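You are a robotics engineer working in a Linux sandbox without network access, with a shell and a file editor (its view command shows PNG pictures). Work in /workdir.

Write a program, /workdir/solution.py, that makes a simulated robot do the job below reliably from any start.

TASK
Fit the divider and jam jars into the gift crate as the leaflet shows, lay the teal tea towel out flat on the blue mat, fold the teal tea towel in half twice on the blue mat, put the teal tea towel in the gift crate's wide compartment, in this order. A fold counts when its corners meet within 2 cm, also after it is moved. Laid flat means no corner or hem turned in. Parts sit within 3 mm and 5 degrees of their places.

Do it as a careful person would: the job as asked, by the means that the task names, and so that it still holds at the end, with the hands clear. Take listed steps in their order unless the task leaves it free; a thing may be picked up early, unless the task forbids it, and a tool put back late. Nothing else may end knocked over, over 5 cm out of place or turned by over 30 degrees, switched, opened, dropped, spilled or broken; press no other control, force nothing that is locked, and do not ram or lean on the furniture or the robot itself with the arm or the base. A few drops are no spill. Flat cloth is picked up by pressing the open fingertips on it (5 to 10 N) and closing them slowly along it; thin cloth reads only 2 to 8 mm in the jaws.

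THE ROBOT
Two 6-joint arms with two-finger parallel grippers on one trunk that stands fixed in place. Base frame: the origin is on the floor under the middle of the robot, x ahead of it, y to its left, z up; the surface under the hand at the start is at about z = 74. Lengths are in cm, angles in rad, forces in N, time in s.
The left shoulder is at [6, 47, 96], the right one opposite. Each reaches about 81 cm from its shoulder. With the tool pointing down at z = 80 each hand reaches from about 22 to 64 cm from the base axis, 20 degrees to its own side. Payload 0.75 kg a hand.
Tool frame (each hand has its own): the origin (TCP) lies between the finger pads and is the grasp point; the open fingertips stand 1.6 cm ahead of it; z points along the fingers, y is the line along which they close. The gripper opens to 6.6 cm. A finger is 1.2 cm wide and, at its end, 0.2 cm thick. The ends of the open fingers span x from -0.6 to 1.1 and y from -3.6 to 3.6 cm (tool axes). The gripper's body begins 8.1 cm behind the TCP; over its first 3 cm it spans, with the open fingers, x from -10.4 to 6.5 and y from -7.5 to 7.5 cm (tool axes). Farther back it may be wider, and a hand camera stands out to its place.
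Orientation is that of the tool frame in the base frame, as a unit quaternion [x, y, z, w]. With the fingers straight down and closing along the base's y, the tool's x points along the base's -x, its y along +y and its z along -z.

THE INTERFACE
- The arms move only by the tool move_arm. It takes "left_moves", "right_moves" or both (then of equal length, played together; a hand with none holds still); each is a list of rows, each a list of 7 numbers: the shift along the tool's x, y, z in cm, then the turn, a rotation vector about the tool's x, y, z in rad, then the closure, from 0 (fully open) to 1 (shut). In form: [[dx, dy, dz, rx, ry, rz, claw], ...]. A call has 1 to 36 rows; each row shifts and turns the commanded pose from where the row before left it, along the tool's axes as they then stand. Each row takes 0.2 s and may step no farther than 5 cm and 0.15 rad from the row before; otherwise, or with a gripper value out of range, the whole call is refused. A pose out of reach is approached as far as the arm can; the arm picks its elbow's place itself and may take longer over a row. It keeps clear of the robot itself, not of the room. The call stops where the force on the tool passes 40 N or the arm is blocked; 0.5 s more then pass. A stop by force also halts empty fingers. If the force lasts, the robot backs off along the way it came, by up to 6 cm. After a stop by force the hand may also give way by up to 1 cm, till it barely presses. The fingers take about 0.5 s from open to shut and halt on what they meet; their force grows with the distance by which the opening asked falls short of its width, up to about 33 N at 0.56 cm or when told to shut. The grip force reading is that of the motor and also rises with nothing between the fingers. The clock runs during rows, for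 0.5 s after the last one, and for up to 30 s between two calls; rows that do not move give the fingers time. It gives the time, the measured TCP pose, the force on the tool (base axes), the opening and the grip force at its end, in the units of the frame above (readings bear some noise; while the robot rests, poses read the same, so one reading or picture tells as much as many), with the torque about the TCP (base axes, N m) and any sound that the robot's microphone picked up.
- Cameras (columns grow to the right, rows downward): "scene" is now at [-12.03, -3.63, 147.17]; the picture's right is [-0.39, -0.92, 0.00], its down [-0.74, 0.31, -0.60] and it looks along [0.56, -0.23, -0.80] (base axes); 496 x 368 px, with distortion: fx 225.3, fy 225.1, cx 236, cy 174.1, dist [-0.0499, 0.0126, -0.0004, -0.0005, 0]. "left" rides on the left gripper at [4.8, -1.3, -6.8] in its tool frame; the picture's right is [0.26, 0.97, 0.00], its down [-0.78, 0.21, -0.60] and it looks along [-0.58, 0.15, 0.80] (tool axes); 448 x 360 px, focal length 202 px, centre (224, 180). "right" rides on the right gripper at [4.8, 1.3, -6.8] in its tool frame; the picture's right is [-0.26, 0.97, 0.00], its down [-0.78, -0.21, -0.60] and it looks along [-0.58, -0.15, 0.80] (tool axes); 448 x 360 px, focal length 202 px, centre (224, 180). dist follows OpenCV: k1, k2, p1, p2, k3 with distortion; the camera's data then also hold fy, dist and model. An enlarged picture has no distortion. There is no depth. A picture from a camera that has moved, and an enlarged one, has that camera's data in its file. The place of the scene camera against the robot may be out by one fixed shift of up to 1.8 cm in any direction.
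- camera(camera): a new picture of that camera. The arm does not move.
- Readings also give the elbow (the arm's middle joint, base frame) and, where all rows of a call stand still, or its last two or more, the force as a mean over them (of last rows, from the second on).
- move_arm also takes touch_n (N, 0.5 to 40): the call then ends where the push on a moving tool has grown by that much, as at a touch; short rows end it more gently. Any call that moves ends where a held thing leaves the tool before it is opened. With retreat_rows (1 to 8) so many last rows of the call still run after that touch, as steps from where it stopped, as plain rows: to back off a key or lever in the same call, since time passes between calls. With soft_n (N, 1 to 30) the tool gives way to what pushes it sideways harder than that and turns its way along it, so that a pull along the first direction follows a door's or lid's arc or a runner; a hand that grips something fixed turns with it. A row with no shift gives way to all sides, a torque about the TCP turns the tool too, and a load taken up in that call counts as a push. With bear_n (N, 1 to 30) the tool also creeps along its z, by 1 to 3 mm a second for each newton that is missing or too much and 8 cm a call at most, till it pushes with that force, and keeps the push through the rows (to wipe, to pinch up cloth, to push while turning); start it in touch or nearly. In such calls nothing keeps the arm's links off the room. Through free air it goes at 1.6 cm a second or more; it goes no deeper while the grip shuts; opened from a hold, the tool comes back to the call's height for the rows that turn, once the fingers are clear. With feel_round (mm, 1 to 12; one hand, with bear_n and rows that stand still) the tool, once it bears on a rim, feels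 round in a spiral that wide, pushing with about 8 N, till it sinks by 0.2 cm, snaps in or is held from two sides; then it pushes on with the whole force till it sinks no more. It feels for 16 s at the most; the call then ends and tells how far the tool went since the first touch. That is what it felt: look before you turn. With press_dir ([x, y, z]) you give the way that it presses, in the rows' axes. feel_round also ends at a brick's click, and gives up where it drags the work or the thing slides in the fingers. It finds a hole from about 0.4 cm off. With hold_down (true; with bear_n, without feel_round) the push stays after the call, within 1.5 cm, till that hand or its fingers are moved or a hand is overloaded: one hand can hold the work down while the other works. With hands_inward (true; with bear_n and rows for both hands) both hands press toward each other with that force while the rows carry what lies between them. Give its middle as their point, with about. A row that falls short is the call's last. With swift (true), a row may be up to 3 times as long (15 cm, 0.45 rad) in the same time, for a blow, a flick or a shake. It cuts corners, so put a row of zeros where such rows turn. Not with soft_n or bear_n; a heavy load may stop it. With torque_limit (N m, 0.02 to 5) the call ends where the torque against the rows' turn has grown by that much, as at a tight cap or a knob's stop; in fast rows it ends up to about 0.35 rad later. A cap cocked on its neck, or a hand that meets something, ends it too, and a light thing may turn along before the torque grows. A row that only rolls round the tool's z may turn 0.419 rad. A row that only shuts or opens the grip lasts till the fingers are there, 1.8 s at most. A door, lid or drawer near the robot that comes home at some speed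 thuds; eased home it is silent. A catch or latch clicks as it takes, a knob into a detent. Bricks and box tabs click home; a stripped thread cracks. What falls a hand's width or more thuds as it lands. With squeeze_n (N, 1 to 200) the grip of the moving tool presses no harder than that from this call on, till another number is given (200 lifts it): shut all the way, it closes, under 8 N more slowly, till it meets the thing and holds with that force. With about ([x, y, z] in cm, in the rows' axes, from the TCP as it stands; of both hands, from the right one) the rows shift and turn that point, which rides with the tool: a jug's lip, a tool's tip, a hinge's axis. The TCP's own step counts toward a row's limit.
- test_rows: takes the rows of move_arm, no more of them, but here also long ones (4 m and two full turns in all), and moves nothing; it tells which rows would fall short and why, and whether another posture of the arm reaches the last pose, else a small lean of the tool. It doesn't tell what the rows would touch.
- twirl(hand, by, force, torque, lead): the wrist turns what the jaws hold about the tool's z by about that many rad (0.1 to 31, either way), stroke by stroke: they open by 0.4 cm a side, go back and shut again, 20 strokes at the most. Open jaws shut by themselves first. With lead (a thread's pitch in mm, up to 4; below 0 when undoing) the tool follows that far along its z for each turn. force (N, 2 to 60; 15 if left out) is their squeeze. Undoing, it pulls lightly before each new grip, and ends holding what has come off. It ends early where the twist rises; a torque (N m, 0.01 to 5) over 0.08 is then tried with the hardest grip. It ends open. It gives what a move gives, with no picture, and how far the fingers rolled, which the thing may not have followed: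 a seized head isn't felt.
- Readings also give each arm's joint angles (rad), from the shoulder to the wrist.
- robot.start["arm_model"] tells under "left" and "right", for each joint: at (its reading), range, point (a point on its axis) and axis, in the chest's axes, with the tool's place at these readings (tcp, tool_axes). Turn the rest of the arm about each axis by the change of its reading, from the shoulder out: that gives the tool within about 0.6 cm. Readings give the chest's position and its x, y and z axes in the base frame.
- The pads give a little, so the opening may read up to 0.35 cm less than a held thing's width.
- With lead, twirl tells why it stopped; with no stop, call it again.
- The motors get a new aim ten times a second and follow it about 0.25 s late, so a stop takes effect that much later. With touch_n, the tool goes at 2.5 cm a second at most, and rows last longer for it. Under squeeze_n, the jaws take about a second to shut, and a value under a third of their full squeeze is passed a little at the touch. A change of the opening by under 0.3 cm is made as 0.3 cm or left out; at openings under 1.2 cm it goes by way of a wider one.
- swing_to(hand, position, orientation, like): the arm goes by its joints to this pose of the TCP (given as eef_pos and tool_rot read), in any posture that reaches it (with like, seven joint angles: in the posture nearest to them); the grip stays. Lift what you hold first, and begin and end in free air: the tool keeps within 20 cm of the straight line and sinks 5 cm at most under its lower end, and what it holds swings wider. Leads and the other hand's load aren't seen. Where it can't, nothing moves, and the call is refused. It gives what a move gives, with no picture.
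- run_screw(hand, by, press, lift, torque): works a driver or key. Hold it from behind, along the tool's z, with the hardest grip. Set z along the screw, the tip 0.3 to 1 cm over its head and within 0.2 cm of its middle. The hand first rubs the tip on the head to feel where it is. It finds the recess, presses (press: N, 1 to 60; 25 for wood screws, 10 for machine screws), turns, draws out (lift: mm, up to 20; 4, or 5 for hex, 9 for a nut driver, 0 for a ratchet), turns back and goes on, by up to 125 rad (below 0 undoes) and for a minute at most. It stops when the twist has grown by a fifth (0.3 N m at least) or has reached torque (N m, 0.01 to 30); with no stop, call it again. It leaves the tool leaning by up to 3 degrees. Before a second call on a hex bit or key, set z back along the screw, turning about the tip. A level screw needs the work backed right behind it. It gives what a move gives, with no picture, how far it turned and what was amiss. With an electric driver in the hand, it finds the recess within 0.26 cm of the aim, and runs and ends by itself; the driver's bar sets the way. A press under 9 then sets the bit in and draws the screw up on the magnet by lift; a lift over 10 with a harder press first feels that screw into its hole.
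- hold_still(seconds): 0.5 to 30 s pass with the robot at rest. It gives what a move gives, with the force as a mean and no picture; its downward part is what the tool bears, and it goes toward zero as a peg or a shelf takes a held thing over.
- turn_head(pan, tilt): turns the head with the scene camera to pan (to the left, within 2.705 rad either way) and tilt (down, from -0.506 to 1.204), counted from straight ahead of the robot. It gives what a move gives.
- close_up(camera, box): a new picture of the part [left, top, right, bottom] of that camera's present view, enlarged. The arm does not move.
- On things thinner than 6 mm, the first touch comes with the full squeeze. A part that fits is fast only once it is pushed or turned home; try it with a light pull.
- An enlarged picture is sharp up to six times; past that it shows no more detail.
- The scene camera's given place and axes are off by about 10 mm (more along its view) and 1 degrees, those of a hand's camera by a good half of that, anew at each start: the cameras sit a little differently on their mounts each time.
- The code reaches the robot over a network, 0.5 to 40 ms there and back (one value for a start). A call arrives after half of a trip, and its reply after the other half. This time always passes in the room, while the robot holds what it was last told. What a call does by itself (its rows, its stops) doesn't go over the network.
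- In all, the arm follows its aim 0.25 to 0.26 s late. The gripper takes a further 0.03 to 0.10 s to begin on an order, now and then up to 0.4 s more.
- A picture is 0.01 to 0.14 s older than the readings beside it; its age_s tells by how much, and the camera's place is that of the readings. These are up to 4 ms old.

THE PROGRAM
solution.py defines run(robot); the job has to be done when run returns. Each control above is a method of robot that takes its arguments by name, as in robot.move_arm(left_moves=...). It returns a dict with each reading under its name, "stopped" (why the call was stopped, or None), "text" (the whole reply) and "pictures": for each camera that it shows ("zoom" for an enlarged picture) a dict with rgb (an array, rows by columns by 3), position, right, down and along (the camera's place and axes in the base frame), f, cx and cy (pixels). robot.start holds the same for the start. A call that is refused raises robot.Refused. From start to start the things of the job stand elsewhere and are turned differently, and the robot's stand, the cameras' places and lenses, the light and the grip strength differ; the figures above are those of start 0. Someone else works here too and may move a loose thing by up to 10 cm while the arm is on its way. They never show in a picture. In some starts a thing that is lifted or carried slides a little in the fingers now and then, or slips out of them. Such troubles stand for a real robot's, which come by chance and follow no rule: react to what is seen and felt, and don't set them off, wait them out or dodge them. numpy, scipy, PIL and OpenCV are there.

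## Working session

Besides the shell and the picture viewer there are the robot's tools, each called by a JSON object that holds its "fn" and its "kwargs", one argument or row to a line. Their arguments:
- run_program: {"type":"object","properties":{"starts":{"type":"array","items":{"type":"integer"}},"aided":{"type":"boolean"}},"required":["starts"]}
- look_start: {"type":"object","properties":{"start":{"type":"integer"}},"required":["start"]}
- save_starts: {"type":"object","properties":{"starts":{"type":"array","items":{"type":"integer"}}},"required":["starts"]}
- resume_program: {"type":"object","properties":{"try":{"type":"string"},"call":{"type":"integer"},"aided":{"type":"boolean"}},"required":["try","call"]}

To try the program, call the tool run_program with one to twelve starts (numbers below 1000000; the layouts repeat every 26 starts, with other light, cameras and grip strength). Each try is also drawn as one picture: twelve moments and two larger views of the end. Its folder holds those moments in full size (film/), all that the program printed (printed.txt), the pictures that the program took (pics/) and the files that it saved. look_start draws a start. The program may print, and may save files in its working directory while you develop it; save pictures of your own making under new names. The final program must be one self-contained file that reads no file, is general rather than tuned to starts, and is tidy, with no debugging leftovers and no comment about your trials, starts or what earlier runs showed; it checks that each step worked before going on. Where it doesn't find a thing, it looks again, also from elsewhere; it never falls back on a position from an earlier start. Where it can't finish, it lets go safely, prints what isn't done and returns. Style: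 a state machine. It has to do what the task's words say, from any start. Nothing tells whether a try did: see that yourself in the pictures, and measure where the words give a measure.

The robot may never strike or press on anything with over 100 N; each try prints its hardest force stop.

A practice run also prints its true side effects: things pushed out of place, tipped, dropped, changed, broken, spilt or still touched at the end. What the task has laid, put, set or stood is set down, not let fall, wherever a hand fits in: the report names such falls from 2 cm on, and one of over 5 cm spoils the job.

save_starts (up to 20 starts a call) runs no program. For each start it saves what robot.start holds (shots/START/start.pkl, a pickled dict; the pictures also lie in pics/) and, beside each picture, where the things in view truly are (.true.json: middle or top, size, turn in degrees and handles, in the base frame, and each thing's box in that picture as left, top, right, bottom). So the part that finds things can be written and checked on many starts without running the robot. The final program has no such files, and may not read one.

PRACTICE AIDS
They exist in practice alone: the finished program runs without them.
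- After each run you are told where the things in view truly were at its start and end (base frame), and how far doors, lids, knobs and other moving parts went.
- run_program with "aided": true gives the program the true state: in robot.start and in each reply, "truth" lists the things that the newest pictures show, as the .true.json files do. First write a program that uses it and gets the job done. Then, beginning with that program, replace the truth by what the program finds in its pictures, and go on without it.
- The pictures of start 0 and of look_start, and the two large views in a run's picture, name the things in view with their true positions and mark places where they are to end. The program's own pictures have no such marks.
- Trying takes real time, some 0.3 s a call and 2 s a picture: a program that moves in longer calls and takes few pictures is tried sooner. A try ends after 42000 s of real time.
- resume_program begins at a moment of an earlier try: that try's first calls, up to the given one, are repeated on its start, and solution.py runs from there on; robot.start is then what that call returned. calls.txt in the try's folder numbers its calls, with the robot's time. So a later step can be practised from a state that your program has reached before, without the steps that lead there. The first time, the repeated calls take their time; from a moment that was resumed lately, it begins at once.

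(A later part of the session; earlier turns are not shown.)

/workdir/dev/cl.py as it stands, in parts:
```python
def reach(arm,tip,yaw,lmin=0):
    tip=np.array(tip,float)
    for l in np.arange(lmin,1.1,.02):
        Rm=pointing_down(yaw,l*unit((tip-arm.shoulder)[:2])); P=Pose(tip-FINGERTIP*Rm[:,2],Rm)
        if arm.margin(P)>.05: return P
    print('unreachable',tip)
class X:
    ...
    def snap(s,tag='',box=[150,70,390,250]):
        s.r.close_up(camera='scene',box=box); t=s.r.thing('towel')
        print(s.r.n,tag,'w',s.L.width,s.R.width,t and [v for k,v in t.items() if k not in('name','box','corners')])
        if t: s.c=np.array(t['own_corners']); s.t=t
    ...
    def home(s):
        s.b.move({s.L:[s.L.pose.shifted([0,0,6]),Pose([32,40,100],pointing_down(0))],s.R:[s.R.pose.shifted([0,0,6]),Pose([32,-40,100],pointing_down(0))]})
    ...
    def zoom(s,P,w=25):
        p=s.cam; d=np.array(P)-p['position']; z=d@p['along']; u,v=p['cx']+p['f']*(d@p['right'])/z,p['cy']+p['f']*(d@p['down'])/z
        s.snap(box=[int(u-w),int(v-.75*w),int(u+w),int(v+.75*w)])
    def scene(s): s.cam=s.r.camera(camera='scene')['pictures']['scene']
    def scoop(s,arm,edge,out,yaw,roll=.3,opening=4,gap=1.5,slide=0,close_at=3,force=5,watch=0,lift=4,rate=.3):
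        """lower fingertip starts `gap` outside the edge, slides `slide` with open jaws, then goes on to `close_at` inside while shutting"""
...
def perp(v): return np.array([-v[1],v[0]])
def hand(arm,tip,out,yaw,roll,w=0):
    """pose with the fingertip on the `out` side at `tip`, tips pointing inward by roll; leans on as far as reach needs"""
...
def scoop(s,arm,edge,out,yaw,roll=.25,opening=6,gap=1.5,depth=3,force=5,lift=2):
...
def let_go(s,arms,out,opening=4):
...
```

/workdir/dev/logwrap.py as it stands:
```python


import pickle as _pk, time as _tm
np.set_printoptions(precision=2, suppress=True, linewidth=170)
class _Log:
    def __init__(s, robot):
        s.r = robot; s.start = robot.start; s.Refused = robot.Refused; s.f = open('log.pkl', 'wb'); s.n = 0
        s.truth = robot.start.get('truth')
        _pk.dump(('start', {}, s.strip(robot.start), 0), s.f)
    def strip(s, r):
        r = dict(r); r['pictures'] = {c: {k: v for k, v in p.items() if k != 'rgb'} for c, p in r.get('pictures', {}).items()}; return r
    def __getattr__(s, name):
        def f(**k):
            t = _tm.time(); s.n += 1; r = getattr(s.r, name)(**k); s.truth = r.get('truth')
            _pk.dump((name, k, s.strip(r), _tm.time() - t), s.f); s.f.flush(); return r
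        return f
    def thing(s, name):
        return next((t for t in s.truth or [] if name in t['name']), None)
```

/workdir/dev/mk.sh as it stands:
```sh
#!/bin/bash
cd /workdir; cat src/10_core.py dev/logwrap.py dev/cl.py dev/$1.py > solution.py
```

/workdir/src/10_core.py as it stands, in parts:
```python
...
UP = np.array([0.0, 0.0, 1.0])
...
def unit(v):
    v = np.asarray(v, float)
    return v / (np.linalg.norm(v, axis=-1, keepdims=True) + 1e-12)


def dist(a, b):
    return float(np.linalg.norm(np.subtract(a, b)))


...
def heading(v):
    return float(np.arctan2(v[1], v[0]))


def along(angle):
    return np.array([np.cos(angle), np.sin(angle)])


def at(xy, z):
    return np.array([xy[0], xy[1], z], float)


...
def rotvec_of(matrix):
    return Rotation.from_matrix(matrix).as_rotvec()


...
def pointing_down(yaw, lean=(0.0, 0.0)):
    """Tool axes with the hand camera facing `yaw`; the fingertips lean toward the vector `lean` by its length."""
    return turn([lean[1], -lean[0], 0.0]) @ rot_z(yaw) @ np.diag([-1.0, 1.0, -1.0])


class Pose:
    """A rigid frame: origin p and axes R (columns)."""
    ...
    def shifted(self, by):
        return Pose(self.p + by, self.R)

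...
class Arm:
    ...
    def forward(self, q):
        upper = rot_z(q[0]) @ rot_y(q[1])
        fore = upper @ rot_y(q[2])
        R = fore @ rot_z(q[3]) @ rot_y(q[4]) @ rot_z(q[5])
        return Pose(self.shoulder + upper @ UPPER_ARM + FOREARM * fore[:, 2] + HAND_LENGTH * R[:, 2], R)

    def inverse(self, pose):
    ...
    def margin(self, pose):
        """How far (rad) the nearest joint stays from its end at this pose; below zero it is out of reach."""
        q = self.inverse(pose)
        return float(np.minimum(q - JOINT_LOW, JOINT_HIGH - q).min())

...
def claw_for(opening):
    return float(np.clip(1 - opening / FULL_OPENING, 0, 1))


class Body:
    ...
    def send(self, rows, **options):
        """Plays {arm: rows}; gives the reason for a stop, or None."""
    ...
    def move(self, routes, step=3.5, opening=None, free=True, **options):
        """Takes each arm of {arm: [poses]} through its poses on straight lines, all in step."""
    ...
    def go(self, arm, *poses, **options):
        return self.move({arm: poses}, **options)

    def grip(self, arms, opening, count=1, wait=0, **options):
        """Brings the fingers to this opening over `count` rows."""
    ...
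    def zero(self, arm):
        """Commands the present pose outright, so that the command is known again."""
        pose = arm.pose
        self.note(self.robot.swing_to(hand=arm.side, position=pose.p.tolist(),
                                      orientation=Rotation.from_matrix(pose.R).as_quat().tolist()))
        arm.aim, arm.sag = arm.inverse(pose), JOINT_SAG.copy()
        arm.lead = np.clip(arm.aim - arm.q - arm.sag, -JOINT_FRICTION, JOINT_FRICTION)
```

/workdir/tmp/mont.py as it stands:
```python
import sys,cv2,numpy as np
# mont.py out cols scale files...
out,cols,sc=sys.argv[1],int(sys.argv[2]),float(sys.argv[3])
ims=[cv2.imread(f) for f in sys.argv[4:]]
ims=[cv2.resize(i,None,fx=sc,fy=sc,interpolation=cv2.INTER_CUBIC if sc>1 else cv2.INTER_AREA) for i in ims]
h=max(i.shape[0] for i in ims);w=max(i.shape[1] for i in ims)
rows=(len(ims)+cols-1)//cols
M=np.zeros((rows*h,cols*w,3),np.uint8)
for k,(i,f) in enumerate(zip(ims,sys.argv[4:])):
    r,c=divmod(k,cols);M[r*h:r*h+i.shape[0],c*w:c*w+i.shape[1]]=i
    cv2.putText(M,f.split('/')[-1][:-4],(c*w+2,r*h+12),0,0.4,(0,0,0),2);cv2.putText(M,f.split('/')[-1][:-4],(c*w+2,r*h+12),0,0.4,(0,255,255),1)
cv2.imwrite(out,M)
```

View /workdir/tmp/m.png

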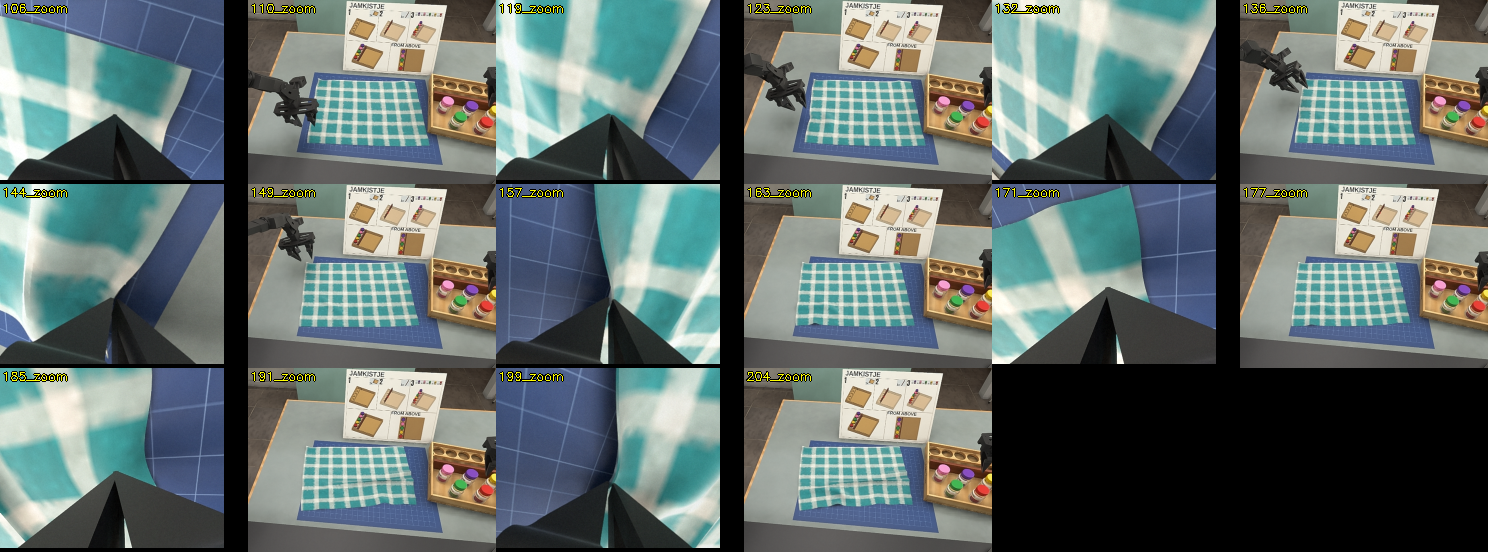

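```bash
cd /workdir; cat >> dev/cl.py <<'E'
def plough(s,arm,entry,goal,out,yaw,roll=.4,opening=5,gap=1.5,depth=2,final=3,force=2,lift=2,watch=True):
    b=s.b; out=unit(out); o=at(out,0); E=at(entry,74.2); G=at(goal,74.2)
    Rm=hand(arm,G-o*depth,out,yaw,roll).R; yo=Rm[:,1]*np.sign(Rm[:,1]@o)
    pose=lambda T,w: Pose(T-yo*w/2-1.6*Rm[:,2],Rm)
    P=pose(E+o*gap,opening)
    b.go(arm,P.shifted([0,0,10]),P.shifted([0,0,3]),opening=opening)
    b.go(arm,P.shifted([0,0,1.2]),step=1)
    b.go(arm,P.shifted([0,0,-1]),step=.3,free=False,touch_n=6)
    pd=(Rm.T@-UP).tolist()
    b.grip([arm],opening,count=4,bear_n=force,press_dir=pd); t=f'bear {arm.pose.p-P.p}'
    last=P; T0,w0=E+o*gap,opening
    for T,w,n in ((E-o*depth,opening,8),((E+G)/2-o*depth,opening,10),(G-o*depth,opening,10),(G-o*final,0,10)):
        rows=[]
        for k in range(1,n+1):
            ww=w0+(w-w0)*k/n; Q=pose(T0+(T-T0)*k/n,ww); rows.append([*map(float,Rm.T@(Q.p-last.p)),0,0,0,claw_for(ww)]); last=Q
        st=b.send({arm:rows},bear_n=force,press_dir=pd); T0,w0=T,w
        if st: print(st[:80])
        if watch: s.r.camera(camera=arm.side)
    arm.aim=arm.inverse(arm.forward(arm.aim).shifted(last.p-P.p)); arm.claw=1
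    t+=f' shut {arm.pose.p-last.p} w {arm.width}'; tip=arm.pose([0,0,1.6])
    b.go(arm,arm.pose.shifted([0,0,lift]),step=1); print(t,'lift w',arm.width)
    s.r.camera(camera=arm.side)
    return tip
E
cat > dev/e15.py <<'E'
def run(robot):
    x=X(robot); b=x.b; L,R=b.arms
    for a in b.arms: b.zero(a)
    x.scene(); x.snap(); c=x.c[:,:2]
    u=-unit(c[0]+c[1]-c[2]-c[3]); n=np.array([-u[1],u[0]]); e=(c[0]+c[1])/2+6*n
    scoop(x,L,e,-u,0,roll=.25)
    b.go(L,L.pose.shifted([-5,14,0]),L.pose.shifted([-5,14,-1]),step=1.5); let_go(x,[L],-u); x.home()
    x.snap('base'); c=x.c[:,:2]
    u=unit(c[0]+c[1]-c[2]-c[3]); n=-perp(u); e=(c[2]+c[3])/2
    plough(x,R,e+14*n,e+4*n,-u,0); x.snap('held')
    b.go(R,R.pose.shifted([0,4,10]),step=1.5); x.zoom(at(e,80),30)
E
dev/mk.sh e15
```

```text
(no output)
```

{"fn": "resume_program", "kwargs": {
  "try": "runs/012_start0",
  "call": 107,
  "aided": true
}}

```text
start 0: the program ran to its end; ended at 196 s after 33 calls; force stops 0; side effects: jc towel is still touched; picture: runs/021_start0/film.png
truly, at the start (base frame, cm): crate divider middle [51.5, -46.5, 77.0], turned 170.0 degrees; strawberry jam jar middle [39.1, -49.0, 78.0], turned 170.0 degrees; quince jam jar middle [44.8, -54.3, 78.0], turned 170.0 degrees; gooseberry jam jar middle [40.6, -40.1, 78.0], turned 170.0 degrees; rhubarb jam jar middle [47.7, -37.0, 78.0], turned 170.0 degrees; blackberry jam jar middle [46.2, -45.6, 78.0], turned 170.0 degrees; teal tea towel middle [45.3, 19.8, 75.5], its own corners [[56.1, 5.2, 74.1], [66.2, 19.0, 74.1], [25.9, 18.1, 74.1], [34.6, 8.8, 74.1]], 37% lying open; blue mat top [45.0, -7.0, 74.0], turned -90.0 degrees; gift crate's wide compartment top [45.5, -45.5, 74.6], turned 170.0 degrees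; gift crate middle [49.0, -46.1, 76.1], turned 170.0 degrees
truly, at the end (base frame, cm): crate divider middle [51.5, -46.5, 77.0], turned 170.0 degrees; strawberry jam jar middle [39.1, -49.0, 78.0], turned 170.0 degrees; quince jam jar middle [44.8, -54.3, 78.0], turned 170.0 degrees; gooseberry jam jar middle [40.6, -40.1, 78.0], turned 170.0 degrees; rhubarb jam jar middle [47.7, -37.0, 78.0], turned 170.0 degrees; blackberry jam jar middle [46.2, -45.6, 78.0], turned 170.0 degrees; teal tea towel middle [40.4, 5.4, 76.4], its own corners [[34.6, 27.9, 74.7], [36.4, 28.0, 74.6], [34.4, -15.6, 80.1], [37.8, -13.8, 78.5]], 44% lying open; jam gift leaflet middle [78.0, -15.4, 87.3], turned -90.0 degrees; gift crate middle [49.0, -46.1, 76.1], turned 170.0 degrees
4  w 4.03 4.03 [[45.5, -6.0, 74.4], 77.2, [[37.2, 17.0, 74.7], [39.1, 15.8, 74.4], [38.9, -29.1, 74.2], [38.3, -28.6, 74.1]], 0.49]
bear [-0.02 -0.02 -0.02] None F [-9.2  9.6 10. ] shut [0.39 0.07 0.32] w 0.5 lift w 0.25
16 base w 3.96 4.03 [[42.7, 5.7, 74.2], 75.7, [[32.9, 27.7, 74.7], [34.7, 28.1, 74.6], [36.5, -17.1, 74.3], [36.5, -17.6, 74.1]], 0.51]
bear [-0.03 -0.15  0.79] shut [0.64 0.93 0.34] w 0.32 lift w 0.29
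31 held w 3.96 0.29 [[40.3, 5.0, 74.3], 76.8, [[34.5, 28.0, 74.7], [36.3, 28.1, 74.6], [30.5, -16.6, 74.2], [30.9, -16.4, 74.1]], 0.49]
33  w 3.96 0.29 [[40.4, 5.4, 76.4], 86.3, [[34.6, 27.9, 74.7], [36.4, 28.0, 74.6], [34.4, -15.6, 80.1], [37.8, -13.8, 78.5]], 0.44]
```

```bash
cd /workdir; D=$(ls -d runs/* | tail -1); python3 tmp/mont.py tmp/m.png 5 0.6 $(ls $D/pics/*.png | grep -v '/000' | tail -n +4)
```

```text
(no output)
```

View /workdir/tmp/m.png

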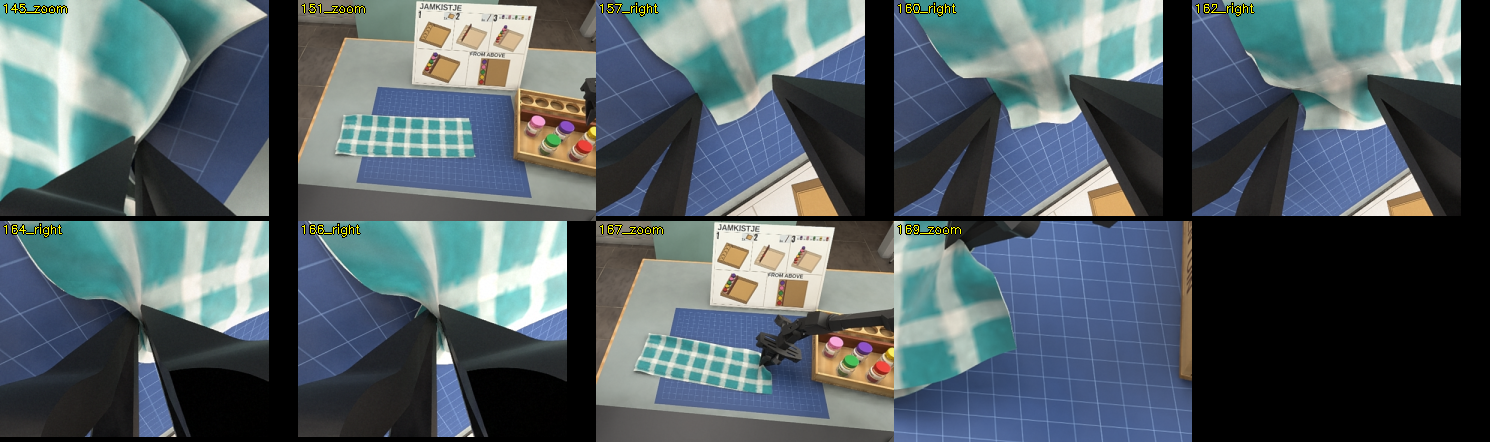

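```bash
cd /workdir; cat > dev/e16.py <<'E'
def run(robot):
    x=X(robot); b=x.b; L,R=b.arms
    for a in b.arms: b.zero(a)
    x.snap()
    for roll,force,depth in((.1,6,4),(.2,6,3),(.05,6,4.5),(.1,3,4),(.2,3,4),(.3,8,4),(.1,6,3),(.15,6,4)):
        c=x.c[:,:2]; u=unit(c[0]+c[1]-c[2]-c[3]); n=-perp(u); e=(c[2]+c[3])/2+4*n
        print(roll,force,depth)
        scoop(x,R,e,-u,heading(n),roll=roll,force=force,depth=depth,opening=6.6)
        H=R.pose
        b.go(R,H.shifted([0,1,8]),step=1.5); x.snap('up',box=[230,150,310,210])
        b.go(R,H.shifted([0,-2,2]),H.shifted([0,-14.5-H.p[1],-1]),step=1); let_go(x,[R],-u,5)
        x.snap(box=[230,150,310,210])
E
dev/mk.sh e16; grep -n "close_up" runs/021_start0/calls.txt | tail -5 | cut -c1-100
```

```text
111:111 156.6 s close_up
118:118 168.5 s close_up
123:123 176.9 s close_up
138:138 193.9 s close_up
140:140 196.0 s close_up
```

{"fn": "resume_program", "kwargs": {
  "try": "runs/021_start0",
  "call": 123,
  "aided": true
}}

```text
start 0: the program ran to its end; ended at 329 s after 107 calls; force stops 0; side effects: none; picture: runs/022_start0/film.png
truly, at the start (base frame, cm): crate divider middle [51.5, -46.5, 77.0], turned 170.0 degrees; strawberry jam jar middle [39.1, -49.0, 78.0], turned 170.0 degrees; quince jam jar middle [44.8, -54.3, 78.0], turned 170.0 degrees; gooseberry jam jar middle [40.6, -40.1, 78.0], turned 170.0 degrees; rhubarb jam jar middle [47.7, -37.0, 78.0], turned 170.0 degrees; blackberry jam jar middle [46.2, -45.6, 78.0], turned 170.0 degrees; teal tea towel middle [45.3, 19.8, 75.5], its own corners [[56.1, 5.2, 74.1], [66.2, 19.0, 74.1], [25.9, 18.1, 74.1], [34.6, 8.8, 74.1]], 37% lying open; blue mat top [45.0, -7.0, 74.0], turned -90.0 degrees; gift crate's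 wide compartment top [45.5, -45.5, 74.6], turned 170.0 degrees; gift crate middle [49.0, -46.1, 76.1], turned 170.0 degrees
truly, at the end (base frame, cm): crate divider middle [51.5, -46.5, 77.0], turned 170.0 degrees; strawberry jam jar middle [39.1, -49.0, 78.0], turned 170.0 degrees; quince jam jar middle [44.8, -54.3, 78.0], turned 170.0 degrees; gooseberry jam jar middle [40.6, -40.1, 78.0], turned 170.0 degrees; rhubarb jam jar middle [47.7, -37.0, 78.0], turned 170.0 degrees; blackberry jam jar middle [46.2, -45.6, 78.0], turned 170.0 degrees; teal tea towel middle [42.2, -5.5, 74.8], its own corners [[32.8, 16.4, 74.3], [32.3, 12.8, 74.5], [39.2, -18.4, 76.0], [37.3, -19.0, 74.1]], 42% lying open; blue mat top [45.0, -7.0, 74.0], turned -90.0 degrees; gift crate middle [49.0, -46.1, 76.1], turned 170.0 degrees; jam gift leaflet middle [78.0, -15.4, 87.3], turned -90.0 degrees
.4], [33.5, 20.7, 74.6], [37.5, -17.3, 86.6], [39.4, -18.0, 83.2]], 0.45]
29  w 3.96 5.0 [[42.4, 0.3, 74.5], 77.6, [[33.5, 23.2, 74.4], [33.5, 20.6, 74.6], [36.3, -17.2, 74.6], [35.6, -18.3, 74.1]], 0.5]
0.05 6 4.5
bear [ 0.29  0.1  -0.18] None F [-10.1 -13.7  10.2] shut [0.65 0.03 0.01] w 0.47 lift w 0.47
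38 up w 3.96 0.47 [[42.0, 0.6, 76.9], 85.8, [[33.2, 22.2, 74.3], [33.1, 19.4, 74.5], [37.8, -13.0, 85.0], [37.7, -14.0, 82.8]], 0.43]
42  w 3.96 4.97 [[42.4, -1.7, 74.4], 76.9, [[33.2, 21.1, 74.3], [33.0, 18.2, 74.5], [36.9, -19.2, 74.4], [37.6, -20.7, 74.1]], 0.5]
0.1 3 4
bear [ 0.01  0.12 -0.18] None F [-10.  -10.3   7.5] shut [ 0.34 -0.13  0.06] w 0.86 lift w 0.79
51 up w 3.96 0.79 [[42.1, -1.5, 77.2], 87.4, [[33.1, 20.6, 74.3], [32.8, 17.5, 74.5], [37.9, -16.3, 85.8], [38.1, -18.4, 84.4]], 0.43]
55  w 3.96 5.0 [[42.4, -2.3, 74.6], 78.3, [[33.0, 20.2, 74.3], [32.7, 17.0, 74.5], [37.4, -18.6, 74.2], [37.6, -18.5, 74.1]], 0.47]
0.2 3 4
bear [ 0.18 -0.04 -0.13] None F [-7.8 -8.4  9.7] shut [ 0.52 -0.16  0.05] w 0.36 lift w 0.32
64 up w 3.96 0.32 [[41.6, -3.4, 78.0], 88.6, [[33.2, 18.4, 74.3], [32.5, 14.8, 74.5], [37.2, -15.6, 83.8], [35.9, -17.1, 83.3]], 0.4]
68  w 3.96 5.0 [[41.6, -4.3, 74.6], 79.6, [[33.1, 18.1, 74.4], [32.4, 14.5, 74.5], [37.6, -18.1, 74.1], [37.1, -19.1, 74.1]], 0.45]
0.3 8 4
bear [0.29 0.33 0.17] None F [-6.2 -5.3 12.7] shut [0.67 0.41 0.67] w 0.68 lift w 0.47
77 up w 3.96 0.47 [[41.5, -3.5, 78.1], 87.1, [[33.2, 17.8, 74.3], [32.5, 14.2, 74.5], [39.2, -15.0, 80.5], [39.6, -14.4, 79.9]], 0.38]
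81  w 3.96 4.97 [[41.5, -4.5, 74.8], 79.4, [[33.2, 17.7, 74.3], [32.4, 14.1, 74.5], [39.4, -19.4, 74.1], [38.7, -18.8, 74.1]], 0.42]
0.1 6 3
bear [ 0.09  0.04 -0.  ] stopped in row 4 (right hand): the held thing left the tool; the commanded pose is now the F [-4.2 -3.9  1.9] shut [ 0.42 -1.46  0.07] w 4.68 lift w 0.4
90 up w 3.96 0.4 [[41.8, -6.0, 78.0], 89.0, [[32.9, 15.5, 74.3], [32.4, 11.8, 74.5], [39.4, -19.6, 81.8], [37.1, -20.3, 81.5]], 0.39]
94  w 3.96 4.97 [[42.1, -5.1, 74.9], 80.0, [[32.8, 16.4, 74.4], [32.3, 12.8, 74.5], [38.3, -17.8, 75.4], [37.1, -19.4, 75.3]], 0.42]
0.15 6 4
bear [ 0.26  0.18 -0.02] None F [-6.9 -8.2 10.2] shut [ 0.64 -0.08  0.18] w 0.86 lift w 0.83
103 up w 3.96 0.83 [[41.9, -3.8, 77.6], 86.4, [[32.8, 16.4, 74.4], [32.3, 12.8, 74.5], [38.2, -13.1, 83.4], [35.6, -13.8, 82.6]], 0.37]
107  w 3.96 4.97 [[42.2, -5.5, 74.8], 79.1, [[32.8, 16.4, 74.3], [32.3, 12.8, 74.5], [39.2, -18.4, 76.0], [37.3, -19.0, 74.1]], 0.42]
```

```bash
cd /workdir; D=$(ls -d runs/* | tail -1); python3 tmp/mont.py tmp/m.png 6 0.5 $(ls $D/pics/*.png | grep -v '/000' | tail -n 24)
```

```text
(no output)
```

View /workdir/tmp/m.png

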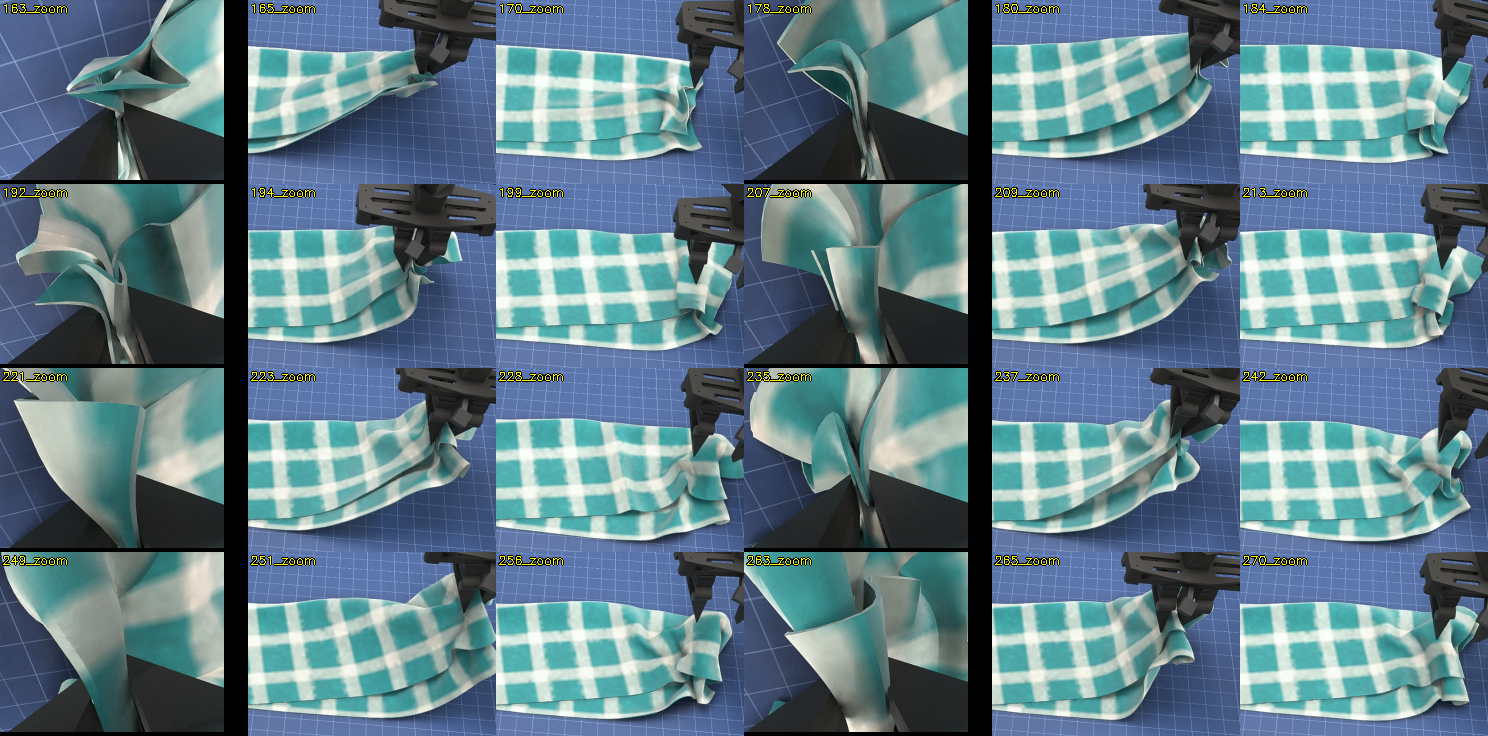

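```bash
cd /workdir; head -10 runs/022_start0/printed.txt
```

```text
3  w 3.96 4.03 [[42.7, 5.7, 74.2], 75.7, [[32.9, 27.7, 74.7], [34.7, 28.1, 74.6], [36.5, -17.1, 74.3], [36.5, -17.6, 74.1]], 0.51]
0.1 6 4
bear [ 0.05 -0.11 -0.18] None F [-9.8 -9.9 10. ] shut [ 0.46 -0.14  0.05] w 0.29 lift w 0.29
12 up w 3.96 0.29 [[42.2, 4.5, 76.7], 86.2, [[33.4, 26.6, 74.7], [34.7, 26.2, 74.6], [37.9, -13.8, 86.2], [38.5, -14.2, 84.3]], 0.44]
16  w 3.96 5.0 [[42.3, 3.9, 74.4], 77.2, [[33.4, 26.6, 74.6], [34.5, 25.8, 74.5], [36.4, -15.8, 76.9], [36.6, -18.1, 74.1]], 0.5]
0.2 6 3
bear [ 0.11  0.16 -0.13] stopped in row 8 (right hand): the held thing left the tool; the commanded pose is now the F [-3.  -1.5  0.6] shut [ 0.28 -0.92  0.21] w 3.06 lift w 0.4
25 up w 3.96 0.4 [[42.3, 0.7, 76.9], 87.6, [[33.5, 23.2, 74.4], [33.5, 20.7, 74.6], [37.5, -17.3, 86.6], [39.4, -18.0, 83.2]], 0.45]
29  w 3.96 5.0 [[42.4, 0.3, 74.5], 77.6, [[33.5, 23.2, 74.4], [33.5, 20.6, 74.6], [36.3, -17.2, 74.6], [35.6, -18.3, 74.1]], 0.5]
0.05 6 4.5
```

```bash
cd /workdir; cat >> dev/cl.py <<'E'
def pinch2(s,jobs,roll=0,force=8,count=20,opening=6.6,wait=2):
    """jobs: {arm:(xy,yaw)}; roll>0: tips lean along +y of the tool"""
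    b=s.b; Ps={}
    for arm,(xy,yaw) in jobs.items():
        f=along(yaw); n=perp(f); tip=at(xy,74.2)
        for l in np.arange(0,.7,.02):
            Rm=pointing_down(yaw,n*(roll[arm] if isinstance(roll,dict) else roll)+f*l*np.sign(f@(tip-arm.shoulder)[:2])); P=Pose(tip-1.6*Rm[:,2],Rm)
            if arm.margin(P)>.05: break
        Ps[arm]=P
    b.move({a:[P.shifted([0,0,10]),P.shifted([0,0,3])] for a,P in Ps.items()},opening=opening)
    for a,P in Ps.items():
        b.go(a,P.shifted([0,0,1.5]),step=1)
        b.go(a,P.shifted([0,0,-1]),step=.3,free=False,touch_n=6)
    b.grip(list(Ps),opening,count=4,bear_n=force); t=' '.join(f'bear {a.pose.p-P.p} {np.degrees(rotvec_of(P.R.T@a.pose.R))}' for a,P in Ps.items())
    st=b.grip(list(Ps),0,count=count,wait=wait,bear_n=force); t+=' '.join(f' shut {a.pose.p-P.p} {a.width}' for a,P in Ps.items())
    print(t,str(st)[:70]); return Ps
def cc(s,tag='',box=[150,70,390,250]):
    s.r.close_up(camera='scene',box=box); t=s.r.thing('towel'); s.c=np.array(t['own_corners']); s.t=t
    print(s.r.n,tag,'w',s.L.width,s.R.width,'top',t['top_z'],t['lies_open'],s.c.tolist())
E
cat > dev/e17.py <<'E'
OFF,ROLL=0.5,0.0
def run(robot):
    x=X(robot); b=x.b; L,R=b.arms
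    for a in b.arms: b.zero(a)
    cc(x); c=x.c[:,:2]; c0=c.copy()
    ml,mr=(c[0]+c[1])/2,(c[2]+c[3])/2; u=unit(mr-ml); yaw=heading(u); f=perp(u)
    a,e=ml+2.5*u+OFF*f,mr-3*u+OFF*f
    Ps=pinch2(x,{L:(a,yaw),R:(e,yaw+np.pi)},roll={L:ROLL,R:-ROLL}); cc(x,'shut'); print((x.c[:,:2]-c0)@f)
    x.r.camera(camera='left');x.r.camera(camera='right')
    k=dict(yl=-np.pi/2,yr=np.pi/2,step=1.5); w=dist(a,e)
    def both(pts,**k): b.move({A:[reach(A,[X,-3-sg*w/2,z],sg*np.pi/2) for X,z in pts] for A,sg in((L,-1),(R,1))},**k)
    b.move({A:[P.shifted([0,0,10])] for A,P in Ps.items()},step=1.5)
    both([(46,93)],step=1.5); cc(x,'hang')
    both([(47,92),(46,90),(42,84),(32,77),(30,75)],step=1.5); cc(x,'laid')
    b.grip([L,R],3,count=3); x.home(); cc(x,'released')
E
dev/mk.sh e17
```

```text
(no output)
```

{"fn": "resume_program", "kwargs": {
  "try": "runs/011_start0",
  "call": 75,
  "aided": true
}}

```text
start 0: the program ran to its end; ended at 139 s after 21 calls; force stops 0; side effects: none; picture: runs/023_start0/film.png
truly, at the start (base frame, cm): crate divider middle [51.5, -46.5, 77.0], turned 170.0 degrees; strawberry jam jar middle [39.1, -49.0, 78.0], turned 170.0 degrees; quince jam jar middle [44.8, -54.3, 78.0], turned 170.0 degrees; gooseberry jam jar middle [40.6, -40.1, 78.0], turned 170.0 degrees; rhubarb jam jar middle [47.7, -37.0, 78.0], turned 170.0 degrees; blackberry jam jar middle [46.2, -45.6, 78.0], turned 170.0 degrees; teal tea towel middle [45.3, 19.8, 75.5], its own corners [[56.1, 5.2, 74.1], [66.2, 19.0, 74.1], [25.9, 18.1, 74.1], [34.6, 8.8, 74.1]], 37% lying open; blue mat top [45.0, -7.0, 74.0], turned -90.0 degrees; gift crate's wide compartment top [45.5, -45.5, 74.6], turned 170.0 degrees; gift crate middle [49.0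, -46.1, 76.1], turned 170.0 degrees
truly, at the end (base frame, cm): crate divider middle [51.5, -46.5, 77.0], turned 170.0 degrees; strawberry jam jar middle [39.1, -49.0, 78.0], turned 170.0 degrees; quince jam jar middle [44.8, -54.3, 78.0], turned 170.0 degrees; gooseberry jam jar middle [40.6, -40.1, 78.0], turned 170.0 degrees; rhubarb jam jar middle [47.7, -37.0, 78.0], turned 170.0 degrees; blackberry jam jar middle [46.2, -45.6, 78.0], turned 170.0 degrees; teal tea towel middle [42.0, -9.4, 74.8], its own corners [[63.2, 5.8, 74.3], [30.9, 9.6, 74.1], [42.8, -26.8, 74.1], [42.4, -23.0, 75.2]], 57% lying open; blue mat top [45.0, -7.0, 74.0], turned -90.0 degrees; gift crate's wide compartment top [45.5, -45.5, 74.6], turned 170.0 degrees; gift crate middle [49.0, -46.1, 76.1], turned 170.0 degrees
3  w 4.03 3.96 top 75.4 0.98 [[61.3, 15.4, 74.6], [28.1, 14.5, 74.1], [31.8, -30.2, 74.1], [64.8, -28.2, 74.1]]
bear [ 0.28 -0.24  0.07] [-0.45 -0.81 -0.12] bear [ 0.04 -0.02  0.79] [ 0.2  -0.22  0.17] shut [ 0.38 -0.7   0.  ] 1.19  shut [ 0.43  0.06 -0.02] 1.22 stopped in row 16 (right hand): the held thing left the tool; the comm
11 shut w 1.19 1.22 top 76.0 0.91 [[62.6, 15.6, 74.5], [31.2, 14.6, 74.1], [34.3, -30.2, 75.4], [63.1, -29.2, 74.1]]
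[ 1.31  3.1   2.49 -1.78]
16 hang w 0.0 0.25 top 94.7 0.57 [[63.7, 8.5, 74.5], [30.8, 9.9, 74.1], [46.4, -28.0, 79.0], [46.9, -23.5, 78.2]]
18 laid w 0.0 0.25 top 78.7 0.56 [[63.2, 5.8, 74.3], [30.9, 9.6, 74.1], [42.7, -26.7, 74.1], [42.4, -23.0, 75.5]]
21 released w 3.02 2.95 top 78.6 0.57 [[63.2, 5.8, 74.3], [30.9, 9.6, 74.1], [42.8, -26.8, 74.1], [42.4, -23.0, 75.2]]
```

```bash
cd /workdir; D=$(ls -d runs/* | tail -1); python3 tmp/mont.py tmp/m.png 3 0.8 $(ls $D/pics/*.png | grep -v '/000' | tail -n 6)
```

```text
(no output)
```

```bash
cd /workdir; cat > dev/e18.py <<'E'
def run(robot):
    x=X(robot); b=x.b; L,R=b.arms
    for a in b.arms: b.zero(a)
    for arm,xy,yaw in((L,[45,12],-np.pi/2),(R,[47,-25],np.pi/2)):
        n=perp(along(yaw)); tip=at(xy,74.2)
        def pose(r):
            Rm=pointing_down(yaw,n*r); return Pose(tip-1.6*Rm[:,2],Rm)
        b.go(arm,pose(0).shifted([0,0,10]),opening=6.6)
        for r in(-.15,-.08,-.04,0,.04,.08,.15):
            P=pose(r)
            b.go(arm,P.shifted([0,0,3])); b.go(arm,P.shifted([0,0,1.8]),step=1); T0=np.array(b.reply[arm.side+'_torque'])
            b.go(arm,P.shifted([0,0,-1]),step=.3,free=False,touch_n=6)
            def rep():
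                T=np.array(b.reply[arm.side+'_torque'])
                return f'| z {arm.pose([0,0,1.6])[2]:.2f} roll {arm.pose.R[:2,2]@n:.3f} F {arm.force[2]:.0f} T {(T-T0)@at(along(yaw),0):.2f}'
            t=rep(); b.grip([arm],6.6,count=5,bear_n=8); t+=rep()
            if abs(r)>.1 or r==0: b.grip([arm],6.6,count=15,bear_n=8,soft_n=2); t+=rep(); b.zero(arm)
            print(arm.side,r,t)
        b.go(arm,pose(0).shifted([0,0,10]))
E
dev/mk.sh e18
```

```text
(no output)
```

{"fn": "resume_program", "kwargs": {
  "try": "runs/011_start0",
  "call": 75
}}

```text
start 0: the program ran to its end; ended at 213 s after 74 calls; force stops 0; side effects: none; picture: runs/024_start0/film.png
truly, at the start (base frame, cm): crate divider middle [51.5, -46.5, 77.0], turned 170.0 degrees; strawberry jam jar middle [39.1, -49.0, 78.0], turned 170.0 degrees; quince jam jar middle [44.8, -54.3, 78.0], turned 170.0 degrees; gooseberry jam jar middle [40.6, -40.1, 78.0], turned 170.0 degrees; rhubarb jam jar middle [47.7, -37.0, 78.0], turned 170.0 degrees; blackberry jam jar middle [46.2, -45.6, 78.0], turned 170.0 degrees; teal tea towel middle [45.3, 19.8, 75.5], its own corners [[56.1, 5.2, 74.1], [66.2, 19.0, 74.1], [25.9, 18.1, 74.1], [34.6, 8.8, 74.1]], 37% lying open; blue mat top [45.0, -7.0, 74.0], turned -90.0 degrees; gift crate's wide compartment top [45.5, -45.5, 74.6], turned 170.0 degrees; gift crate middle [49.0, -46.1, 76.1], turned 170.0 degrees
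truly, at the end (base frame, cm): crate divider middle [51.5, -46.5, 77.0], turned 170.0 degrees; strawberry jam jar middle [39.1, -49.0, 78.0], turned 170.0 degrees; quince jam jar middle [44.8, -54.3, 78.0], turned 170.0 degrees; gooseberry jam jar middle [40.6, -40.1, 78.0], turned 170.0 degrees; rhubarb jam jar middle [47.7, -37.0, 78.0], turned 170.0 degrees; blackberry jam jar middle [46.2, -45.6, 78.0], turned 170.0 degrees; teal tea towel middle [46.4, -7.0, 74.1], its own corners [[61.4, 15.9, 74.6], [28.3, 14.5, 74.1], [32.2, -30.2, 74.1], [64.9, -28.2, 74.1]], 98% lying open; blue mat top [45.0, -7.0, 74.0], turned -90.0 degrees; gift crate middle [49.0, -46.1, 76.1], turned 170.0 degrees; jam gift leaflet middle [78.0, -15.4, 87.3], turned -90.0 degrees
left -0.15 | z 74.72 roll -0.157 F 1 T 0.45| z 74.69 roll -0.150 F 13 T 0.37| z 74.69 roll -0.149 F 13 T 0.40
left -0.08 | z 75.65 roll -0.077 F -3 T 0.55| z 75.27 roll -0.067 F 4 T 0.01
left -0.04 | z 76.12 roll -0.030 F -3 T 0.54| z 75.54 roll -0.031 F 4 T 0.00
left 0 | z 75.13 roll -0.000 F -4 T 0.55| z 74.64 roll 0.006 F 5 T -0.02| z 74.26 roll 0.012 F 13 T -0.06
left 0.04 | z 74.39 roll 0.046 F 1 T 0.36| z 74.43 roll 0.055 F 13 T -0.45
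left 0.08 | z 74.55 roll 0.091 F 2 T -0.03| z 74.56 roll 0.101 F 13 T -0.80
left 0.15 | z 74.77 roll 0.151 F 1 T 0.31| z 74.74 roll 0.155 F 13 T -0.55| z 74.71 roll 0.154 F 11 T -0.19
right -0.15 | z 74.66 roll -0.155 F 4 T -0.35| z 74.70 roll -0.163 F 14 T 0.51| z 74.68 roll -0.158 F 12 T -0.02
right -0.08 | z 74.45 roll -0.090 F 1 T -0.42| z 74.44 roll -0.095 F 15 T 0.30
right -0.04 | z 75.53 roll -0.041 F -1 T 0.00| z 74.62 roll -0.048 F 4 T 0.53
right 0 | z 74.17 roll -0.002 F 1 T -0.20| z 74.12 roll -0.018 F 15 T 0.86| z 74.12 roll -0.018 F 12 T 0.42
right 0.04 | z 75.71 roll 0.039 F -1 T -0.56| z 74.89 roll 0.029 F 5 T -0.00
right 0.08 | z 76.14 roll 0.068 F -2 T 0.55| z 75.50 roll 0.050 F 5 T 0.49
right 0.15 | z 74.63 roll 0.144 F 4 T -0.82| z 74.58 roll 0.125 F 11 T -0.10| z 74.57 roll 0.125 F 12 T -0.36
```

```bash
cd /workdir; cat >> dev/cl.py <<'E'
def land(s,arm,P,opening,force=5):
    """tool to pose P (tips on the table), pressing"""
    b=s.b
    far=dist(arm.pose.p,P.p)>12
    b.go(arm,*([P.shifted([0,0,8])] if far else []),P.shifted([0,0,2.5]),opening=opening)
    b.go(arm,P.shifted([0,0,1.2]),step=.7)
    for k in range(6):
        if arm.pose.p[2]-P.p[2]<.3: break
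        b.go(arm,P.shifted([0,0,-.2]),step=.3,free=False,touch_n=6)
    pd=(P.R.T@-UP).tolist()
    b.grip([arm],opening,count=4,bear_n=force,press_dir=pd)
    return pd
def slide(s,arm,P,shift,w1,n,force,pd):
    b=s.b; c0=arm.claw; d=P.R.T@at(shift,0)/n; k=0
    rows=[[*map(float,d),0,0,0,float(c)] for c in np.linspace(c0,claw_for(w1),n+1)[1:]]+[[0,0,0,0,0,0,claw_for(w1)]]*2
    while rows:
        aim=arm.aim; st=b.send({arm:rows},bear_n=force,press_dir=pd)
        if not st: break
        k=int(st.split('row ')[1].split()[0]); print('   stop',k,st[28:70]); rows=rows[k:]
    if not k: arm.aim=arm.inverse(arm.forward(arm.aim).shifted(at(shift,0)))
    arm.claw=claw_for(w1)
def level(arm,xy,yaw):
    f=along(yaw); tip=at(xy,74.2)
    for l in np.arange(0,.7,.02):
        Rm=pointing_down(yaw,f*l*np.sign(f@(tip-arm.shoulder)[:2])); P=Pose(tip-1.6*Rm[:,2],Rm)
        if arm.margin(P)>.05: break
    return P
def gather(s,arm,xy,yaw,w0=6.6,w1=0,force=6,shift=(0,0),n=15):
    P=level(arm,xy,yaw); pd=land(s,arm,P,w0,force); slide(s,arm,P,shift,w1,n,force,pd); return P.shifted(at(shift,0))
def scoop(s,arm,edge,out,yaw,roll=.25,opening=6,gap=1.5,depth=3,force=4,lift=2):
    b=s.b; out=unit(out); o=at(out,0); E=at(edge,74.2)
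    Rm=hand(arm,E-o*depth,out,yaw,roll).R; yo=Rm[:,1]*np.sign(Rm[:,1]@o)
    pose=lambda d,w: Pose(E+o*d-yo*w/2-1.6*Rm[:,2],Rm)
    P=pose(gap,opening); Q=pose(-depth,0); pd=land(s,arm,P,opening,force)
    slide(s,arm,P,(Q.p-P.p)[:2],0,15,force,pd); tip=arm.pose([0,0,1.6])
    b.go(arm,Q.shifted([0,0,lift]),step=1); print('scoop w',arm.width)
    s.r.close_up(camera=arm.side,box=[104,30,344,222]); return tip
E
cat > dev/e19.py <<'E'
def run(robot):
    x=X(robot); b=x.b; L,R=b.arms
    for a in b.arms: b.zero(a)
    B=[230,150,310,210]
    cc(x,box=B)
    c=x.c[:,:2]; u=unit(c[0]+c[1]-c[2]-c[3]); n=-perp(u); e=(c[2]+c[3])/2+4.2*n
    P=gather(x,R,e+1.2*u,heading(u),w1=3.6,force=8); x.r.camera(camera='right')
    b.go(R,P.shifted([0,0,5]),step=1); cc(x,'wave',B); x.r.camera(camera='right')
    scoop(x,R,e,-u,heading(n),roll=.3); H=R.pose; cc(x,'held',B)
    b.go(R,H.shifted([0,1,8]),step=1.5); cc(x,'up',B)
    b.go(R,H.shifted([0,-1,2]),H.shifted([0,-1,-1]),step=1); let_go(x,[R],-u,5); x.home(); cc(x,'rel',B)
    c=x.c[:,:2]
E
dev/mk.sh e19
```

```text
(no output)
```

{"fn": "resume_program", "kwargs": {
  "try": "runs/021_start0",
  "call": 123,
  "aided": true
}}

```text
start 0: the program ran to its end; ended at 215 s after 27 calls; force stops 0; side effects: none; picture: runs/025_start0/film.png
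truly, at the start (base frame, cm): crate divider middle [51.5, -46.5, 77.0], turned 170.0 degrees; strawberry jam jar middle [39.1, -49.0, 78.0], turned 170.0 degrees; quince jam jar middle [44.8, -54.3, 78.0], turned 170.0 degrees; gooseberry jam jar middle [40.6, -40.1, 78.0], turned 170.0 degrees; rhubarb jam jar middle [47.7, -37.0, 78.0], turned 170.0 degrees; blackberry jam jar middle [46.2, -45.6, 78.0], turned 170.0 degrees; teal tea towel middle [45.3, 19.8, 75.5], its own corners [[56.1, 5.2, 74.1], [66.2, 19.0, 74.1], [25.9, 18.1, 74.1], [34.6, 8.8, 74.1]], 37% lying open; blue mat top [45.0, -7.0, 74.0], turned -90.0 degrees; gift crate's wide compartment top [45.5, -45.5, 74.6], turned 170.0 degrees; gift crate middle [49.0, -46.1, 76.1], turned 170.0 degrees
truly, at the end (base frame, cm): crate divider middle [51.5, -46.5, 77.0], turned 170.0 degrees; strawberry jam jar middle [39.1, -49.0, 78.0], turned 170.0 degrees; quince jam jar middle [44.8, -54.3, 78.0], turned 170.0 degrees; gooseberry jam jar middle [40.6, -40.1, 78.0], turned 170.0 degrees; rhubarb jam jar middle [47.7, -37.0, 78.0], turned 170.0 degrees; blackberry jam jar middle [46.2, -45.6, 78.0], turned 170.0 degrees; teal tea towel middle [42.7, 5.8, 74.2], its own corners [[32.9, 27.7, 74.7], [34.6, 28.1, 74.6], [37.3, -16.4, 74.2], [36.2, -16.4, 74.1]], 51% lying open; blue mat top [45.0, -7.0, 74.0], turned -90.0 degrees; gift crate's wide compartment top [45.5, -45.5, 74.6], turned 170.0 degrees; gift crate middle [49.0, -46.1, 76.1], turned 170.0 degrees
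3  w 3.96 4.03 top 75.7 0.51 [[32.9, 27.7, 74.7], [34.7, 28.1, 74.6], [36.5, -17.1, 74.3], [36.5, -17.6, 74.1]]
11 wave w 3.96 3.71 top 75.7 0.51 [[32.9, 27.7, 74.7], [34.7, 28.1, 74.6], [36.6, -16.8, 74.2], [36.8, -17.3, 74.1]]
scoop w 0.18
20 held w 3.96 0.18 top 76.6 0.49 [[32.9, 27.7, 74.7], [34.7, 28.1, 74.6], [37.0, -14.7, 74.8], [36.6, -14.6, 74.1]]
22 up w 3.96 0.18 top 84.4 0.49 [[32.9, 27.7, 74.7], [34.6, 28.1, 74.6], [36.7, -14.1, 83.0], [36.0, -15.9, 74.1]]
27 rel w 3.96 4.97 top 75.7 0.51 [[32.9, 27.7, 74.7], [34.6, 28.1, 74.6], [37.3, -16.4, 74.2], [36.2, -16.4, 74.1]]
```

```bash
cd /workdir; D=$(ls -d runs/* | tail -1); python3 tmp/mont.py tmp/m.png 4 0.7 $(ls $D/pics/*.png | grep -v '/000' | tail -n 8)
```

```text
(no output)
```

View /workdir/tmp/m.png

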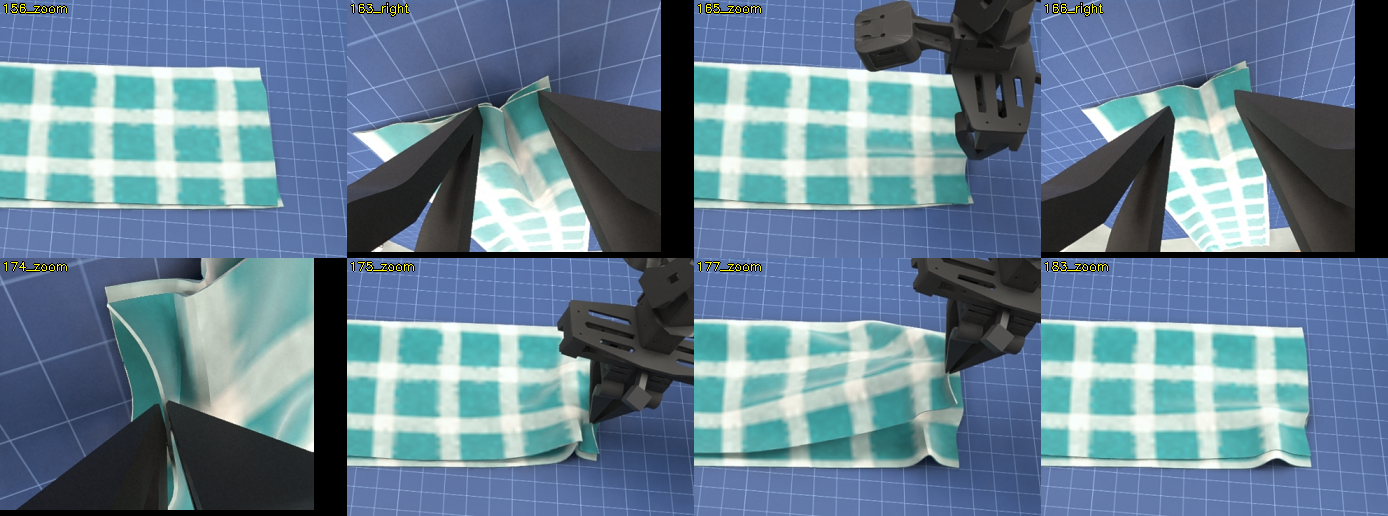

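```bash
cd /workdir; cat > dev/e20.py <<'E'
OFF=6.0
def run(robot):
    x=X(robot); b=x.b; L,R=b.arms
    for a in b.arms: b.zero(a)
    B=[190,120,310,210]
    cc(x,box=B)
    c=x.c[:,:2]; u=unit(c[0]+c[1]-c[2]-c[3]); n=-perp(u); e=(c[2]+c[3])/2+OFF*n
    P=gather(x,R,e+1.2*u,heading(u),force=8); x.r.camera(camera='right')
    b.go(R,P.shifted([0,0,3]),step=1); cc(x,'held',B); x.r.camera(camera='right')
    G=lambda xy,z: level(R,xy,heading(u)).shifted([0,0,z])
    b.go(R,G(e,10),G([40,-20],25),step=1.5); cc(x,'up',B)
    c=x.c[:,:2]; u=unit(c[0]+c[1]-np.array([80-2*OFF,-40])); n=-perp(u); t=(c[0]+c[1])/2+OFF*n-1.2*u; print(t,u)
    b.go(R,G(t-21*u,20),G(t-10*u,12),G(t-3*u,5),step=1.5); cc(x,'over',B)
    b.go(R,G(t,1),step=1); cc(x,'down',B); x.r.camera(camera='right')
    b.grip([R],6.6,count=6); x.r.camera(camera='right'); b.go(R,G(t,8)); x.home(); cc(x,'rel',B)
E
dev/mk.sh e20
```

```text
(no output)
```

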